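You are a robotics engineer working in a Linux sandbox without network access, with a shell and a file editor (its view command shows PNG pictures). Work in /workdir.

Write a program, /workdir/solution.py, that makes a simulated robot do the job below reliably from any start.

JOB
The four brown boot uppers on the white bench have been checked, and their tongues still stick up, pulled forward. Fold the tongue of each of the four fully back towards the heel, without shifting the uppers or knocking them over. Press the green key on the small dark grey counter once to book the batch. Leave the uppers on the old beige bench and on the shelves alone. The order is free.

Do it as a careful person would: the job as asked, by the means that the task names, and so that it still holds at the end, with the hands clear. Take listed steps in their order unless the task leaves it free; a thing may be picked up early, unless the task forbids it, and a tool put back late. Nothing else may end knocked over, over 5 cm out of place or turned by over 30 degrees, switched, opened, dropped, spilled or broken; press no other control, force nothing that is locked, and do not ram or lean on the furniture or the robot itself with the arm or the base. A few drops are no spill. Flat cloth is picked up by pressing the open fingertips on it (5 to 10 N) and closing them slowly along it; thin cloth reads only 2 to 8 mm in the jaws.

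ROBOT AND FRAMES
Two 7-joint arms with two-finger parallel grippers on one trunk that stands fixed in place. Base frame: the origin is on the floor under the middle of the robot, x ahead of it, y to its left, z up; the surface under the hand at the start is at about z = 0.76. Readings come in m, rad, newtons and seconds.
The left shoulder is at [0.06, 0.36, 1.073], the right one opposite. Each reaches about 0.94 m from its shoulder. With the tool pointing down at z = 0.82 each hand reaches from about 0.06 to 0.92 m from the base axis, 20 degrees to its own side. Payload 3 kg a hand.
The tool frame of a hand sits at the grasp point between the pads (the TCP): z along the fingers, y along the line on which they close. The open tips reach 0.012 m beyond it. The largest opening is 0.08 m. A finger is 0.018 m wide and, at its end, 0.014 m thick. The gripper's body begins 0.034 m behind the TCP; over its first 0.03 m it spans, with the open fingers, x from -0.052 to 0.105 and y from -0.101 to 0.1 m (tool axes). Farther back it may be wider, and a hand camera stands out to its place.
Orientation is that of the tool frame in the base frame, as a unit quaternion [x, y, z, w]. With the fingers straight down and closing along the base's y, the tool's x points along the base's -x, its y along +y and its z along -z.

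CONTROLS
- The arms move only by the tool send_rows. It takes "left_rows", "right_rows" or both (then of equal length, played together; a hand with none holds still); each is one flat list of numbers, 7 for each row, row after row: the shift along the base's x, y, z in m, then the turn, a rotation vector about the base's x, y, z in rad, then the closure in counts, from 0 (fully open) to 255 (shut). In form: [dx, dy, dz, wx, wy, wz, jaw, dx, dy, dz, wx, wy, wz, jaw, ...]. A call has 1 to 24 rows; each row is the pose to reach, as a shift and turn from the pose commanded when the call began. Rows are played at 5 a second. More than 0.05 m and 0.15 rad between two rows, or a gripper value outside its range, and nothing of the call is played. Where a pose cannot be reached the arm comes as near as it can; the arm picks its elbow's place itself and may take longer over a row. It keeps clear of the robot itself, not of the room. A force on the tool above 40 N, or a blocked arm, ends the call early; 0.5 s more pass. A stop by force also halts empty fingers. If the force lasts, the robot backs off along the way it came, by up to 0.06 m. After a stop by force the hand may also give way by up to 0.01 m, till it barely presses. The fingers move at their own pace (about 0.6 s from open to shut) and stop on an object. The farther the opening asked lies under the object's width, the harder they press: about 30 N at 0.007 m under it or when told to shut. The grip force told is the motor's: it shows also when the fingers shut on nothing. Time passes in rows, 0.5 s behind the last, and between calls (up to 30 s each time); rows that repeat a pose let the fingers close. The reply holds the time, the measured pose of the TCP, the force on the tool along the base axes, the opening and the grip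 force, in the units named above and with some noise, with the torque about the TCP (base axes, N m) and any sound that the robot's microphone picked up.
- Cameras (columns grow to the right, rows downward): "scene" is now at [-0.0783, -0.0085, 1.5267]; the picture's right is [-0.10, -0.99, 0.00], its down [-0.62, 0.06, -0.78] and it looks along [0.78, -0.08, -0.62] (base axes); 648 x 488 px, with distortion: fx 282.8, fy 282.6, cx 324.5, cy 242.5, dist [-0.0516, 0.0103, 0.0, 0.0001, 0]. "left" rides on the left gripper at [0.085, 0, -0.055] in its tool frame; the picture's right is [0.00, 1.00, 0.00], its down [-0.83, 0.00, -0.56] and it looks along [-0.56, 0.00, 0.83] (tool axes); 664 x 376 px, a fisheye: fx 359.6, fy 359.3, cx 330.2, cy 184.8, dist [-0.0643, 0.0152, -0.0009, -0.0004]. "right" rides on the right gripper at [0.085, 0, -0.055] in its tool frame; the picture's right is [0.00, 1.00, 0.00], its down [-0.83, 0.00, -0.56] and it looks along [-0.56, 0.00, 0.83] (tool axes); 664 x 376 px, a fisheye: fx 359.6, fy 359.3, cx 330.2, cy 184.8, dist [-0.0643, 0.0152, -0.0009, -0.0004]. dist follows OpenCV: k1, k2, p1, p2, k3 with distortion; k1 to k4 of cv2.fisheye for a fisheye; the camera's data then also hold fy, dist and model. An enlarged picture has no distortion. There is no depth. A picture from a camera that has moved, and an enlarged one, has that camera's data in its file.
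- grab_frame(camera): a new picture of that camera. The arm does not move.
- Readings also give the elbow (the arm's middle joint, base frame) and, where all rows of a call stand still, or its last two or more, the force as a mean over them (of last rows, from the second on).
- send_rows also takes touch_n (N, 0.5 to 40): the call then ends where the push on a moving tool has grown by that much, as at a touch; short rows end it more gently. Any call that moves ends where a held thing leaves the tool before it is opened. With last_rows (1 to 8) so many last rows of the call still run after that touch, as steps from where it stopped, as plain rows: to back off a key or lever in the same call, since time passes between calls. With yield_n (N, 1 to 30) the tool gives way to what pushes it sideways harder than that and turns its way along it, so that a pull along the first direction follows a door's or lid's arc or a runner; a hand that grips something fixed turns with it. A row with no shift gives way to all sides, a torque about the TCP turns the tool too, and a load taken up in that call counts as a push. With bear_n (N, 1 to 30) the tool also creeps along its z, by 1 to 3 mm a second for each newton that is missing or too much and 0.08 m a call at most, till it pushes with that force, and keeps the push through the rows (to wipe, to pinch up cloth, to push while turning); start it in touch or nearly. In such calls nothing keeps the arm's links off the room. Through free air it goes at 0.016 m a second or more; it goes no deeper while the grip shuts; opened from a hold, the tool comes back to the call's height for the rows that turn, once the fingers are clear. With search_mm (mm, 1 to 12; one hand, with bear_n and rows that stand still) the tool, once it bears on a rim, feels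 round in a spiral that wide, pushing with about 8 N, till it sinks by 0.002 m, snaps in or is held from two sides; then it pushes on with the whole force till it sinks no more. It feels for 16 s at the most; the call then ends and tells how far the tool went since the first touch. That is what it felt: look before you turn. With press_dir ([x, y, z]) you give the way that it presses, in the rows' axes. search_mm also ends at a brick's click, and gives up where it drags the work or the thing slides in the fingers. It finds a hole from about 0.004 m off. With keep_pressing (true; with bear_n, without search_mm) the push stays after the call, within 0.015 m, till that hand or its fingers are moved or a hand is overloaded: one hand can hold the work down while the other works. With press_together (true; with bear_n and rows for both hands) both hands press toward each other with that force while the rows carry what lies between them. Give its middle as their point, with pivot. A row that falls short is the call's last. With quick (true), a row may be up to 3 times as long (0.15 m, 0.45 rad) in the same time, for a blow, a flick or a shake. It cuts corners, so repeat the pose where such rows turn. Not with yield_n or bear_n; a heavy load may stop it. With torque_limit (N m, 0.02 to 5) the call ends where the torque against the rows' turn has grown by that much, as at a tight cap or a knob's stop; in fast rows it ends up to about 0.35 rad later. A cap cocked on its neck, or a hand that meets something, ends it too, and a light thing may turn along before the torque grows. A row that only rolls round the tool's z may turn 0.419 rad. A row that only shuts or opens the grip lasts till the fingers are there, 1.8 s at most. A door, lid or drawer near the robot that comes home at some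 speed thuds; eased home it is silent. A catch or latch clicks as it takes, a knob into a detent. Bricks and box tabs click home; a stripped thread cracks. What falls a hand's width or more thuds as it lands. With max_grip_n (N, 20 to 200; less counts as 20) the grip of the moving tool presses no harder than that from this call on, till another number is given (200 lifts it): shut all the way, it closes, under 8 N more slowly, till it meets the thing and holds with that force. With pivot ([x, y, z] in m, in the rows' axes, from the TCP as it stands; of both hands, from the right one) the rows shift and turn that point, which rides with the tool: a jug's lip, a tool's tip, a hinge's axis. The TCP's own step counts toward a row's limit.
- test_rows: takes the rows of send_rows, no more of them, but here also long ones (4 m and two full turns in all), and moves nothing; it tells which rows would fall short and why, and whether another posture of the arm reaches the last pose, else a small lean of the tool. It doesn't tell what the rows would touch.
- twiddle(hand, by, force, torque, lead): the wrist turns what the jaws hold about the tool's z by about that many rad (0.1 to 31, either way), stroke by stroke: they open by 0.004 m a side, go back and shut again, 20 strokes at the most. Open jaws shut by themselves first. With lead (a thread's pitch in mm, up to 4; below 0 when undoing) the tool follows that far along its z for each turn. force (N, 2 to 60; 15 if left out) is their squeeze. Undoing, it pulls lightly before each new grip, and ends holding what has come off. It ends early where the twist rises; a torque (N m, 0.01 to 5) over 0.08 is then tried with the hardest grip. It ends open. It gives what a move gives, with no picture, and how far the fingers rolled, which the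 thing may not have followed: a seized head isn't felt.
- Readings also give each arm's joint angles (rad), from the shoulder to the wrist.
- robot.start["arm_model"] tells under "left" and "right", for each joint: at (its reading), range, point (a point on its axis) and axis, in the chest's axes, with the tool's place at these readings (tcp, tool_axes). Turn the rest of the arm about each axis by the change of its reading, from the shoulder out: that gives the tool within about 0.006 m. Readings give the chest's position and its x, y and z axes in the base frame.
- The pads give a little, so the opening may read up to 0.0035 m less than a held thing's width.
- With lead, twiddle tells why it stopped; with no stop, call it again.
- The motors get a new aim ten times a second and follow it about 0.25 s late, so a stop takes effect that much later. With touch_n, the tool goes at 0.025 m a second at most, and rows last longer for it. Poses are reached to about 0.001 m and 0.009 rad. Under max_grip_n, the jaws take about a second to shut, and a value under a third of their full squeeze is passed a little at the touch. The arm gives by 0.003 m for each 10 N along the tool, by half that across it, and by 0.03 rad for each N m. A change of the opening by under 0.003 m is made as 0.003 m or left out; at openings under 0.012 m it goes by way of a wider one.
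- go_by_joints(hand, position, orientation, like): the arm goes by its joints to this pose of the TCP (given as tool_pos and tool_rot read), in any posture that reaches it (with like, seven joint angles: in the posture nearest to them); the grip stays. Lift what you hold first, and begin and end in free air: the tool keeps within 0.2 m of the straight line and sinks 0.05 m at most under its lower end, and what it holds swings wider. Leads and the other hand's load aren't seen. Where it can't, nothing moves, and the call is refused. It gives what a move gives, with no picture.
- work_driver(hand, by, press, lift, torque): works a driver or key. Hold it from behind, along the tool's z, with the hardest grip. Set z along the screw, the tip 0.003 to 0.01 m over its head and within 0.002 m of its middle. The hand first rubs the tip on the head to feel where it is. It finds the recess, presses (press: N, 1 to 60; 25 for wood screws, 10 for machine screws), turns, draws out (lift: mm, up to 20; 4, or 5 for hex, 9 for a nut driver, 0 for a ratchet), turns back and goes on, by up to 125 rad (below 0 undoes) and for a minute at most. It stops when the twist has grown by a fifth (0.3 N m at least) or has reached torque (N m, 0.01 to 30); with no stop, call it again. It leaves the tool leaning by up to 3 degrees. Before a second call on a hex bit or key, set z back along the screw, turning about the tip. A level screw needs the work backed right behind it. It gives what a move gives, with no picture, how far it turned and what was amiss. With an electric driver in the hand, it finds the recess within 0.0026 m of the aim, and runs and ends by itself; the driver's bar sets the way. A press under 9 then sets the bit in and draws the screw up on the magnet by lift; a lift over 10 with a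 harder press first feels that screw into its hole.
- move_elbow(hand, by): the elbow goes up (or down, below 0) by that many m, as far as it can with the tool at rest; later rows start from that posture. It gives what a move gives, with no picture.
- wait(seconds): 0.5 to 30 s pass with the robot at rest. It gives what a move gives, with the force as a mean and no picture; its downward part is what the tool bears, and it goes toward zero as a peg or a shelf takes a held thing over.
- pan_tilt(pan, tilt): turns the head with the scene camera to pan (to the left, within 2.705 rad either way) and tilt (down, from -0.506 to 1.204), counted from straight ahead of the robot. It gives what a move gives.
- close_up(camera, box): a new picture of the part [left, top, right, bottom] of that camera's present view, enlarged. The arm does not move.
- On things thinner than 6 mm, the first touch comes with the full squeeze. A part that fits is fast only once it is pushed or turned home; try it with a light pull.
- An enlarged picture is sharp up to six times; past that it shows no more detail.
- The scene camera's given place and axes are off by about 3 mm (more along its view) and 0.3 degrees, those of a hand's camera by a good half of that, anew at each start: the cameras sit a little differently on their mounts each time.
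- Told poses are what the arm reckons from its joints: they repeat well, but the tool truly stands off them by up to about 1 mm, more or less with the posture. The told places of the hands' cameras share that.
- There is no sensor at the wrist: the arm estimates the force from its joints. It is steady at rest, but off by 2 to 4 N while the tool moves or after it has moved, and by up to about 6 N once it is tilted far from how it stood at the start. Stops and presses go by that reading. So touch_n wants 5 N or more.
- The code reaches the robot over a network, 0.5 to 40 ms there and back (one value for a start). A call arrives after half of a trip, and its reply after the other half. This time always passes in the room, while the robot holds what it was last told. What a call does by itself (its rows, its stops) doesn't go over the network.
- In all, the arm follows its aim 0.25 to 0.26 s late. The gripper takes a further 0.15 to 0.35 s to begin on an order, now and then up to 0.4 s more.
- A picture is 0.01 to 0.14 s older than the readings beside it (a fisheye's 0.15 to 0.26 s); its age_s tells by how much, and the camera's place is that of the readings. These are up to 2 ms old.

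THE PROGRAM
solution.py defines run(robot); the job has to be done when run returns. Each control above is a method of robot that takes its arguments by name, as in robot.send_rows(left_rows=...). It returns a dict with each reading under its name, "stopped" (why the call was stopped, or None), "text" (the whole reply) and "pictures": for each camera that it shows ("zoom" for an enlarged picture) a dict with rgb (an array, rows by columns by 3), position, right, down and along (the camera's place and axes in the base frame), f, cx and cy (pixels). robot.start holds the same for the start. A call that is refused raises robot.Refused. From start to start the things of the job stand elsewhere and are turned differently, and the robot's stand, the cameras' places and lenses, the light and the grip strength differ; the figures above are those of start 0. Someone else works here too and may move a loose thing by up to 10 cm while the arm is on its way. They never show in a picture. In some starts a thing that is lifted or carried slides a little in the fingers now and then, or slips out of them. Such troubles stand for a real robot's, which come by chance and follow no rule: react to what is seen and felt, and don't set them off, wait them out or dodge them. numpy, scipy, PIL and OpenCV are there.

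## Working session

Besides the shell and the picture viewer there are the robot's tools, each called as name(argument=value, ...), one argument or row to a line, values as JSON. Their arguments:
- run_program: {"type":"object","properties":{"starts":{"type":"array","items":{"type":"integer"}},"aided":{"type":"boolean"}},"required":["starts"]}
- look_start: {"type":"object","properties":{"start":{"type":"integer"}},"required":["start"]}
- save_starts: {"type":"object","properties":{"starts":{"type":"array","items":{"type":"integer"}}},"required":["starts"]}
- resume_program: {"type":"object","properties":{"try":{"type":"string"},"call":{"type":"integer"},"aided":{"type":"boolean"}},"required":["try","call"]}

Start 0 reads:
clock: 0.0
left_tool_pos: [0.5384, 0.2098, 1.1458]
left_tool_rot: [0.0, 1.0, 0.0, -0.001]
left_wrist_force: [0.0, 0.0, 0.0]
left_moment: [0.0, 0.0, 0.0]
left_opening: 0.0799
left_gripper_force: 0.0
left_joint angles: [0.183, -0.185, 0.112, 2.082, 0.021, 1.243, 0.286]
left_elbow: [0.081, 0.3471, 1.3991]
right_tool_pos: [0.6173, -0.18, 1.0767]
right_tool_rot: [0.0, 1.0, 0.0, 0.0]
right_wrist_force: [0.0, 0.0, 0.0]
right_moment: [0.0, 0.0, 0.0]
right_opening: 0.0799
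right_gripper_force: 0.1
right_joint angles: [0.22, 0.11, 0.096, 1.916, -0.012, 1.117, 0.319]
right_elbow: [0.172, -0.3271, 1.378]
chest position: [0.0002, 0.0001, 1.0731]
chest axes: [[1.0, -0.0002, 0.0], [0.0002, 1.0, 0.0], [0.0, 0.0, 1.0]]
head pan, tilt: [-0.099, 0.67]
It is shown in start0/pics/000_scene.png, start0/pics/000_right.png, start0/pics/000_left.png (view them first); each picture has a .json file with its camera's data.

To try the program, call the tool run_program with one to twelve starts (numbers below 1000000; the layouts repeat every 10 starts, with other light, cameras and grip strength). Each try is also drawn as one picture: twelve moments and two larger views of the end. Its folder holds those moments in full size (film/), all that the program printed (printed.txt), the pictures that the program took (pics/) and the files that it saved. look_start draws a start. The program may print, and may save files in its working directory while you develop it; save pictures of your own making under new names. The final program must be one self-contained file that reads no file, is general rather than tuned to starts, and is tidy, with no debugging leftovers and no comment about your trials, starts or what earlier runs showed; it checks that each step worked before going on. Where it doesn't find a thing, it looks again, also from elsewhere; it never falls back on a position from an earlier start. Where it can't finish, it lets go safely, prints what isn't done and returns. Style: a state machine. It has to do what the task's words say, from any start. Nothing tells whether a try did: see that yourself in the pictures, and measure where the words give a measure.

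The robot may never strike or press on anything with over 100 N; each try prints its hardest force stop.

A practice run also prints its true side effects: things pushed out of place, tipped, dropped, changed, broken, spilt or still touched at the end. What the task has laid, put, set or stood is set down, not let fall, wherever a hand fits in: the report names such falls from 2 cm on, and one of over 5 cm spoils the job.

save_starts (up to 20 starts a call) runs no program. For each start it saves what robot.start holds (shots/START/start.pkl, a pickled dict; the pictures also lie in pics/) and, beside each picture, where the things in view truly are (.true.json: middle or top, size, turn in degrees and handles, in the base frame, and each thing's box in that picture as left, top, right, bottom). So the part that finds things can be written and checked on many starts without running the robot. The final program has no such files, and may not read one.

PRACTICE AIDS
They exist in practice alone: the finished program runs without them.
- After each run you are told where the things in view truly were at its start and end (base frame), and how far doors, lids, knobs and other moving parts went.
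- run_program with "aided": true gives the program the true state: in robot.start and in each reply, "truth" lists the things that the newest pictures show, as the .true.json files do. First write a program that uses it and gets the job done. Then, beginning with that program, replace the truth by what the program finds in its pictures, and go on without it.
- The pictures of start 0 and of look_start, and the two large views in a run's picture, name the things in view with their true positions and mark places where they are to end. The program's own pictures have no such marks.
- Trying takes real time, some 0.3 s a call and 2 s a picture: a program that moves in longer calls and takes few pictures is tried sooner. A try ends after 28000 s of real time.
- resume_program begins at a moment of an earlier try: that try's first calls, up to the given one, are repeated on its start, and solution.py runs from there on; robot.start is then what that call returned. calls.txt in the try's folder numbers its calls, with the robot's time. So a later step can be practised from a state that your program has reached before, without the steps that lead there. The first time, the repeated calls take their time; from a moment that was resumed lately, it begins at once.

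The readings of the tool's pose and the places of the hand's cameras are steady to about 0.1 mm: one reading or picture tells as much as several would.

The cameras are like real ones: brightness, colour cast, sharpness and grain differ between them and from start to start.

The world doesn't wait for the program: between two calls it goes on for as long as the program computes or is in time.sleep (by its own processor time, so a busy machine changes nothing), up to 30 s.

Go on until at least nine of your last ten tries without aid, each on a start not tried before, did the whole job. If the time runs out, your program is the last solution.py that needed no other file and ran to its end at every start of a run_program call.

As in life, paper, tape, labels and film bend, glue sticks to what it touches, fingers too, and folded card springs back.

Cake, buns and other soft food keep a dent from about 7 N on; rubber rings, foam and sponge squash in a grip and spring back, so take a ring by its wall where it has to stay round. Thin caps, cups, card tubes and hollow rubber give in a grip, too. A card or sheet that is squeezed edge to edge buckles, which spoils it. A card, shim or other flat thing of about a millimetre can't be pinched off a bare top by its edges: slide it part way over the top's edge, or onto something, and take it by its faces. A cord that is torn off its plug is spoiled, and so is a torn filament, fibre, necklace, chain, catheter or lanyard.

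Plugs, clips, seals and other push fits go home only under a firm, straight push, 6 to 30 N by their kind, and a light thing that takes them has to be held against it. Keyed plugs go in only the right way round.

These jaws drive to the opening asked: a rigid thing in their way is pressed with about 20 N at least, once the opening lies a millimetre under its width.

```bash
cd /workdir; ls -laR . | head -50; cat start0/pics/*.json; nproc; python3 -V
```

```text
.:
total 16
drwxr-xr-x  4 agent agent 4096 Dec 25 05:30 .
drwxr-xr-x 22 root  root  4096 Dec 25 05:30 ..
drwxr-xr-x  2 agent agent 4096 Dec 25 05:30 pics
drwxr-xr-x  3 agent agent 4096 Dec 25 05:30 start0

./pics:
total 8
drwxr-xr-x 2 agent agent 4096 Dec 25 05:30 .
drwxr-xr-x 4 agent agent 4096 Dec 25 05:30 ..

./start0:
total 12
drwxr-xr-x 3 agent agent 4096 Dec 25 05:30 .
drwxr-xr-x 4 agent agent 4096 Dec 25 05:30 ..
drwxr-xr-x 2 agent agent 4096 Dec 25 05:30 pics

./start0/pics:
total 1172
drwxr-xr-x 2 agent agent   4096 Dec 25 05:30 .
drwxr-xr-x 3 agent agent   4096 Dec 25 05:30 ..
-rw-r--r-- 1 agent agent    270 Jan  1  1970 000_left.json
-rw-r--r-- 1 agent agent 354313 Jan  1  1970 000_left.png
-rw-r--r-- 1 agent agent    274 Jan  1  1970 000_right.json
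-rw-r--r-- 1 agent agent 348317 Jan  1  1970 000_right.png
-rw-r--r-- 1 agent agent    274 Jan  1  1970 000_scene.json
-rw-r--r-- 1 agent agent 468514 Jan  1  1970 000_scene.png
{"position": [0.4524, 0.2104, 1.2008], "right": [-0.0022, 1.0, -0.0013], "down": [0.8265, 0.0025, 0.563], "along": [0.563, 0.0001, -0.8265], "f": 359.6, "cx": 330.2, "cy": 184.8, "fy": 359.3, "dist": [-0.0643, 0.0152, -0.0009, -0.0004], "model": "fisheye", "age_s": 0.2}{"position": [0.5331, -0.1803, 1.1319], "right": [-0.0025, 1.0, -0.0016], "down": [0.8263, 0.003, 0.5631], "along": [0.5631, 0.0001, -0.8263], "f": 359.6, "cx": 330.2, "cy": 184.8, "fy": 359.3, "dist": [-0.0643, 0.0152, -0.0009, -0.0004], "model": "fisheye", "age_s": 0.184}{"position": [-0.0783, -0.0085, 1.5267], "right": [-0.0997, -0.995, 0.0], "down": [-0.6176, 0.0619, -0.784], "along": [0.7801, -0.0782, -0.6207], "f": 282.8, "cx": 324.5, "cy": 242.5, "fy": 282.6, "dist": [-0.0516, 0.0103, 0.0, 0.0001, 0], "model": "radial", "age_s": 0.096}2
Python 3.13.15
```

View /workdir/start0/pics/000_scene.png

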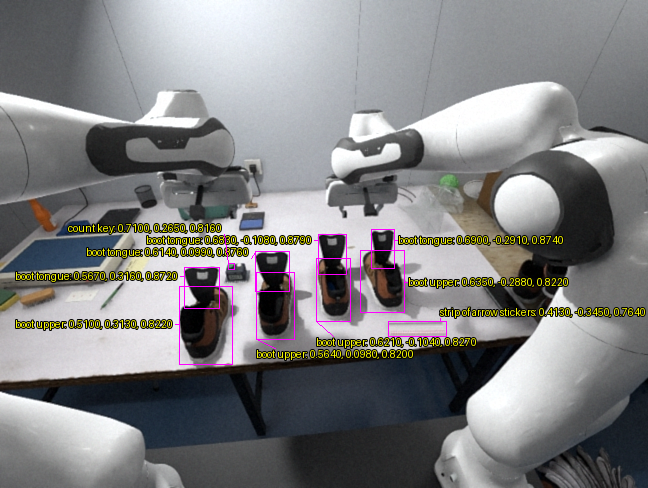

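View /workdir/start0/pics/000_right.png

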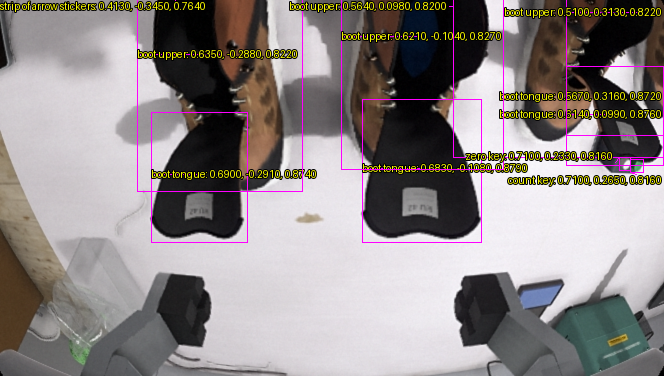

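View /workdir/start0/pics/000_left.png

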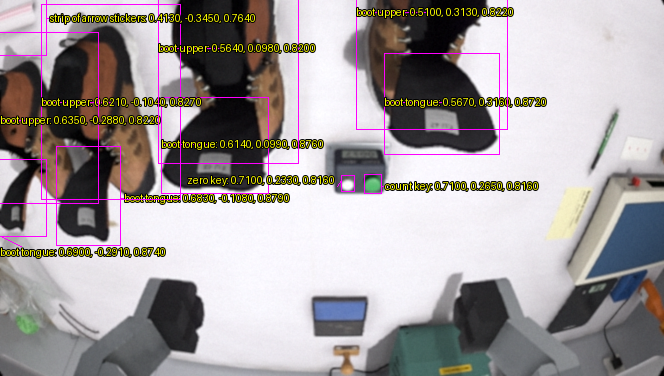

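save_starts(
  starts=[0,1,2,3,4,5,6,7,8,9,10,11,12,13,14,15,16,17,18,19],
)

```text
shots/0: start.pkl, pics/000_scene.true.json, pics/000_right.true.json, pics/000_left.true.json
shots/1: start.pkl, pics/000_scene.true.json, pics/000_right.true.json, pics/000_left.true.json
shots/2: start.pkl, pics/000_scene.true.json, pics/000_right.true.json, pics/000_left.true.json
shots/3: start.pkl, pics/000_scene.true.json, pics/000_right.true.json, pics/000_left.true.json
shots/4: start.pkl, pics/000_scene.true.json, pics/000_right.true.json, pics/000_left.true.json
shots/5: start.pkl, pics/000_scene.true.json, pics/000_right.true.json, pics/000_left.true.json
shots/6: start.pkl, pics/000_scene.true.json, pics/000_right.true.json, pics/000_left.true.json
shots/7: start.pkl, pics/000_scene.true.json, pics/000_right.true.json, pics/000_left.true.json
shots/8: start.pkl, pics/000_scene.true.json, pics/000_right.true.json, pics/000_left.true.json
shots/9: start.pkl, pics/000_scene.true.json, pics/000_right.true.json, pics/000_left.true.json
shots/10: start.pkl, pics/000_scene.true.json, pics/000_right.true.json, pics/000_left.true.json
shots/11: start.pkl, pics/000_scene.true.json, pics/000_right.true.json, pics/000_left.true.json
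shots/12: start.pkl, pics/000_scene.true.json, pics/000_right.true.json, pics/000_left.true.json
shots/13: start.pkl, pics/000_scene.true.json, pics/000_right.true.json, pics/000_left.true.json
shots/14: start.pkl, pics/000_scene.true.json, pics/000_right.true.json, pics/000_left.true.json
shots/15: start.pkl, pics/000_scene.true.json, pics/000_right.true.json, pics/000_left.true.json
shots/16: start.pkl, pics/000_scene.true.json, pics/000_right.true.json, pics/000_left.true.json
shots/17: start.pkl, pics/000_scene.true.json, pics/000_right.true.json, pics/000_left.true.json
shots/18: start.pkl, pics/000_scene.true.json, pics/000_right.true.json, pics/000_left.true.json
shots/19: start.pkl, pics/000_scene.true.json, pics/000_right.true.json, pics/000_left.true.json
```

look_start(
  start=1,
)

```text
clock: 0.0
left_tool_pos: [0.5362, 0.1615, 1.0791]
left_tool_rot: [0.002, 1.0, 0.0, 0.0]
left_wrist_force: [0.0, 0.0, 0.0]
left_moment: [0.0, 0.0, 0.0]
left_opening: 0.08
left_gripper_force: 0.1
left_joint angles: [0.309, -0.099, 0.084, 2.164, 0.009, 1.077, 0.386]
left_elbow: [0.106, 0.338, 1.396]
right_tool_pos: [0.5517, -0.2057, 1.1808]
right_tool_rot: [0.0, 1.0, 0.0, 0.0]
right_wrist_force: [0.0, 0.0, 0.0]
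right_moment: [0.0, 0.0, 0.0]
right_opening: 0.08
right_gripper_force: 0.1
right_joint angles: [0.209, -0.15, 0.089, 1.957, 0.014, 1.335, 0.293]
right_elbow: [0.0922, -0.3459, 1.3979]
chest position: [0.0001, -0.0, 1.0729]
chest axes: [[1.0, -0.0002, 0.0], [0.0002, 1.0, 0.0], [0.0, 0.0, 1.0]]
head pan, tilt: [0.122, 0.833]
pictures: runs/002_start1/pics/000_scene.png, runs/002_start1/pics/000_right.png, runs/002_start1/pics/000_left.png
```

```bash
cd /workdir; cat shots/0/pics/000_scene.true.json; echo; cat shots/0/pics/000_left.true.json; echo; python3 -c "
import pickle
d=pickle.load(open('shots/0/start.pkl','rb'))
for k,v in d.items():
    if k=='pictures':
        for c,p in v.items(): print(c,{a:(b if a!='rgb' else b.shape) for a,b in p.items()})
    else: print(k,v)
"; pip list 2>/dev/null
```

```text
{"time_s": 0.0, "things": [{"name": "boot tongue", "centre": [0.683, -0.108, 0.879], "handles": [[0.714, -0.109, 0.907]], "moves": "turns", "axis": [0.04, 1.0, 0.0], "pivot": [0.661, -0.106, 0.822], "now": 60.0, "shut_open": [0.0, 75.0], "box": [318, 234, 346, 274]}, {"name": "boot tongue", "centre": [0.614, 0.099, 0.876], "handles": [[0.635, 0.098, 0.909]], "moves": "turns", "axis": [0.0, 1.0, 0.0], "pivot": [0.601, 0.097, 0.816], "now": 60.0, "shut_open": [0.0, 75.0], "box": [255, 251, 289, 291]}, {"name": "boot tongue", "centre": [0.69, -0.291, 0.874], "handles": [[0.717, -0.293, 0.905]], "moves": "turns", "axis": [0.0, 1.0, 0.0], "pivot": [0.673, -0.289, 0.815], "now": 60.0, "shut_open": [0.0, 73.0], "box": [371, 229, 394, 268]}, {"name": "boot tongue", "centre": [0.567, 0.316, 0.872], "handles": [[0.595, 0.316, 0.898]], "moves": "turns", "axis": [0.0, 1.0, 0.0], "pivot": [0.547, 0.313, 0.819], "now": 60.0, "shut_open": [0.0, 70.0], "box": [184, 267, 219, 308]},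 {"name": "count key", "centre": [0.71, 0.265, 0.816], "handles": [[0.71, 0.265, 0.822]], "moves": "slides", "axis": [0.0, 0.0, -1.0], "now": -0.0, "shut_open": [0.0, 0.006], "box": [228, 263, 234, 269]}, {"name": "boot upper", "centre": [0.621, -0.104, 0.827], "size": [0.295, 0.119, 0.134], "yaw": -2.0, "tilt": 0, "foot_top_z": [0.76, 0.894], "box": [316, 258, 350, 321]}, {"name": "boot upper", "centre": [0.635, -0.288, 0.822], "size": [0.306, 0.126, 0.124], "yaw": 0.0, "tilt": 0, "foot_top_z": [0.76, 0.884], "box": [360, 250, 404, 312]}, {"name": "boot upper", "centre": [0.51, 0.313, 0.822], "size": [0.29, 0.122, 0.124], "yaw": 0.0, "tilt": 0, "foot_top_z": [0.76, 0.884], "box": [179, 286, 232, 364]}, {"name": "boot upper", "centre": [0.564, 0.098, 0.82], "size": [0.302, 0.121, 0.119], "yaw": 0.0, "tilt": 0, "foot_top_z": [0.76, 0.879], "box": [256, 272, 294, 339]}, {"name": "zero key", "centre": [0.71, 0.233, 0.816], "handles": [[0.71, 0.233, 0.822]], "moves": "slides", "axis": [0.0, 0.0, -1.0], "now": -0.0, "shut_open": [0.0, 0.006]}, {"name": "strip of arrow stickers", "centre": [0.413, -0.345, 0.764], "corners": [[0.441, -0.26, 0.771], [0.398, -0.256, 0.76], [0.382, -0.43, 0.76], [0.425, -0.434, 0.771]], "top_z": 0.771, "own_corners": [[0.398, -0.256, 0.76], [0.382, -0.43, 0.76], [0.425, -0.434, 0.771], [0.441, -0.26, 0.771]], "lies_open": 0.89, "box": [388, 321, 446, 336]}]}
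{"time_s": 0.0, "things": [{"name": "boot tongue", "centre": [0.683, -0.108, 0.879], "handles": [[0.714, -0.109, 0.907]], "moves": "turns", "axis": [0.04, 1.0, 0.0], "pivot": [0.661, -0.106, 0.822], "now": 60.0, "shut_open": [0.0, 75.0], "box": [56, 146, 120, 245]}, {"name": "boot tongue", "centre": [0.614, 0.099, 0.876], "handles": [[0.635, 0.098, 0.909]], "moves": "turns", "axis": [0.0, 1.0, 0.0], "pivot": [0.601, 0.097, 0.816], "now": 60.0, "shut_open": [0.0, 75.0], "box": [161, 97, 268, 193]}, {"name": "boot tongue", "centre": [0.69, -0.291, 0.874], "handles": [[0.717, -0.293, 0.905]], "moves": "turns", "axis": [0.0, 1.0, 0.0], "pivot": [0.673, -0.289, 0.815], "now": 60.0, "shut_open": [0.0, 73.0], "box": [-3, 159, 46, 236]}, {"name": "boot tongue", "centre": [0.567, 0.316, 0.872], "handles": [[0.595, 0.316, 0.898]], "moves": "turns", "axis": [0.0, 1.0, 0.0], "pivot": [0.547, 0.313, 0.819], "now": 60.0, "shut_open": [0.0, 70.0], "box": [384, 53, 499, 154]}, {"name": "count key", "centre": [0.71, 0.265, 0.816], "handles": [[0.71, 0.265, 0.822]], "moves": "slides", "axis": [0.0, 0.0, -1.0], "now": -0.0, "shut_open": [0.0, 0.006], "box": [364, 174, 381, 193]}, {"name": "boot upper", "centre": [0.621, -0.104, 0.827], "size": [0.295, 0.119, 0.134], "yaw": -2.0, "tilt": 0, "foot_top_z": [0.76, 0.894], "box": [41, 4, 180, 199]}, {"name": "boot upper", "centre": [0.635, -0.288, 0.822], "size": [0.306, 0.126, 0.124], "yaw": 0.0, "tilt": 0, "foot_top_z": [0.76, 0.884], "box": [-21, 32, 98, 203]}, {"name": "boot upper", "centre": [0.51, 0.313, 0.822], "size": [0.29, 0.122, 0.124], "yaw": 0.0, "tilt": 0, "foot_top_z": [0.76, 0.884], "box": [356, -107, 507, 129]}, {"name": "boot upper", "centre": [0.564, 0.098, 0.82], "size": [0.302, 0.121, 0.119], "yaw": 0.0, "tilt": 0, "foot_top_z":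 [0.76, 0.879], "box": [158, -63, 298, 163]}, {"name": "zero key", "centre": [0.71, 0.233, 0.816], "handles": [[0.71, 0.233, 0.822]], "moves": "slides", "axis": [0.0, 0.0, -1.0], "now": -0.0, "shut_open": [0.0, 0.006], "box": [341, 175, 354, 191]}, {"name": "strip of arrow stickers", "centre": [0.413, -0.345, 0.764], "corners": [[0.441, -0.26, 0.771], [0.398, -0.256, 0.76], [0.382, -0.43, 0.76], [0.425, -0.434, 0.771]], "top_z": 0.771, "own_corners": [[0.398, -0.256, 0.76], [0.382, -0.43, 0.76], [0.425, -0.434, 0.771], [0.441, -0.26, 0.771]], "lies_open": 0.89, "box": [-28, -16, 46, 55]}]}
stopped None
text clock: 0.0
left_tool_pos: [0.5384, 0.2098, 1.1458]
left_tool_rot: [0.0, 1.0, 0.0, -0.001]
left_wrist_force: [0.0, 0.0, 0.0]
left_moment: [0.0, 0.0, 0.0]
left_opening: 0.0799
left_gripper_force: 0.0
left_joint angles: [0.183, -0.185, 0.112, 2.082, 0.021, 1.243, 0.286]
left_elbow: [0.081, 0.3471, 1.3991]
right_tool_pos: [0.6173, -0.18, 1.0767]
right_tool_rot: [0.0, 1.0, 0.0, 0.0]
right_wrist_force: [0.0, 0.0, 0.0]
right_moment: [0.0, 0.0, 0.0]
right_opening: 0.0799
right_gripper_force: 0.1
right_joint angles: [0.22, 0.11, 0.096, 1.916, -0.012, 1.117, 0.319]
right_elbow: [0.172, -0.3271, 1.378]
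chest position: [0.0002, 0.0001, 1.0731]
chest axes: [[1.0, -0.0002, 0.0], [0.0002, 1.0, 0.0], [0.0, 0.0, 1.0]]
head pan, tilt: [-0.099, 0.67]
clock 0.0
left_tool_pos [0.5384, 0.2098, 1.1458]
left_tool_rot [0.0, 1.0, 0.0, -0.001]
left_wrist_force [0.0, 0.0, 0.0]
left_moment [0.0, 0.0, 0.0]
left_opening 0.0799
left_gripper_force 0.0
left_joint angles [0.183, -0.185, 0.112, 2.082, 0.021, 1.243, 0.286]
left_elbow [0.081, 0.3471, 1.3991]
right_tool_pos [0.6173, -0.18, 1.0767]
right_tool_rot [0.0, 1.0, 0.0, 0.0]
right_wrist_force [0.0, 0.0, 0.0]
right_moment [0.0, 0.0, 0.0]
right_opening 0.0799
right_gripper_force 0.1
right_joint angles [0.22, 0.11, 0.096, 1.916, -0.012, 1.117, 0.319]
right_elbow [0.172, -0.3271, 1.378]
chest position [0.0002, 0.0001, 1.0731]
chest axes [[1.0, -0.0002, 0.0], [0.0002, 1.0, 0.0], [0.0, 0.0, 1.0]]
head pan, tilt [-0.099, 0.67]
scene {'position': array([-0.0783, -0.0085,  1.5267]), 'right': array([-0.0997, -0.995 ,  0.    ]), 'down': array([-0.6176,  0.0619, -0.784 ]), 'along': array([ 0.7801, -0.0782, -0.6207]), 'f': 282.8, 'cx': 324.5, 'cy': 242.5, 'fy': 282.6, 'dist': array([-0.0516,  0.0103,  0.    ,  0.0001,  0.    ]), 'model': 'radial', 'age_s': 0.096, 'rgb': (488, 648, 3)}
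right {'position': array([ 0.5331, -0.1803,  1.1319]), 'right': array([-0.0025,  1.    , -0.0016]), 'down': array([0.8263, 0.003 , 0.5631]), 'along': array([ 5.631e-01,  1.000e-04, -8.263e-01]), 'f': 359.6, 'cx': 330.2, 'cy': 184.8, 'fy': 359.3, 'dist': array([-0.0643,  0.0152, -0.0009, -0.0004]), 'model': 'fisheye', 'age_s': 0.184, 'rgb': (376, 664, 3)}
left {'position': array([0.4524, 0.2104, 1.2008]), 'right': array([-0.0022,  1.    , -0.0013]), 'down': array([0.8265, 0.0025, 0.563 ]), 'along': array([ 5.630e-01,  1.000e-04, -8.265e-01]), 'f': 359.6, 'cx': 330.2, 'cy': 184.8, 'fy': 359.3, 'dist': array([-0.0643,  0.0152, -0.0009, -0.0004]), 'model': 'fisheye', 'age_s': 0.2, 'rgb': (376, 664, 3)}
arm_model {'left': {'at': [0.18378, -0.18431, 0.11118, 2.08235, 0.02182, 1.24337, 0.28623], 'range': [[-2.86234, 2.86234], [-1.72788, 1.72788], [-2.86234, 2.86234], [0.10472, 3.03687], [-2.86234, 2.86234], [-0.57596, 3.12414], [-3.64774, 2.07694]], 'point': [[0.06, 0.36, 0.0], [0.06, 0.36, 0.0], [0.0031, 0.3706, 0.3106], [0.0806, 0.3469, 0.3257], [0.4543, 0.235, 0.2799], [0.4543, 0.235, 0.2799], [0.5387, 0.2102, 0.1728]], 'axis': [[0.0, 0.0, -1.0], [0.1828, 0.9832, 0.0], [0.1802, -0.0335, -0.9831], [0.289, 0.9571, 0.0203], [-0.9081, 0.2673, 0.3225], [0.2823, 0.9593, -0.0003], [0.001, 0.0, 1.0]], 'slides': [False, False, False, False, False, False, False], 'tcp': [0.5386, 0.2102, 0.0728], 'tool_axes': [[-1.0, -0.0001, 0.001], [-0.0001, 1.0, 0.0], [-0.001, 0.0, -1.0]]}, 'right': {'at': [0.22061, 0.11013, 0.09529, 1.9155, -0.01134, 1.11719, 0.32009], 'range': [[-2.86234, 2.86234], [-1.72788, 1.72788], [-2.86234, 2.86234], [0.10472, 3.03687], [-2.86234, 2.86234], [-0.57596, 3.12414], [-3.64774, 2.07694]], 'point': [[0.06, -0.36, 0.0], [0.06, -0.36, 0.0], [0.0939, -0.3524, 0.3141],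 [0.1718, -0.3269, 0.3051], [0.534, -0.2077, 0.2107], [0.534, -0.2077, 0.2107], [0.6174, -0.18, 0.1036]], 'axis': [[0.0, 0.0, 1.0], [-0.2187, 0.9758, 0.0], [0.1072, 0.024, 0.9939], [-0.3101, 0.9507, 0.0105], [0.8528, 0.283, -0.4389], [-0.3148, 0.9491, 0.0002], [-0.0007, 0.0, -1.0]], 'slides': [False, False, False, False, False, False, False], 'tcp': [0.6173, -0.18, 0.0036], 'tool_axes': [[-1.0, -0.0002, 0.0007], [-0.0002, 1.0, 0.0], [-0.0007, 0.0, -1.0]]}}
```

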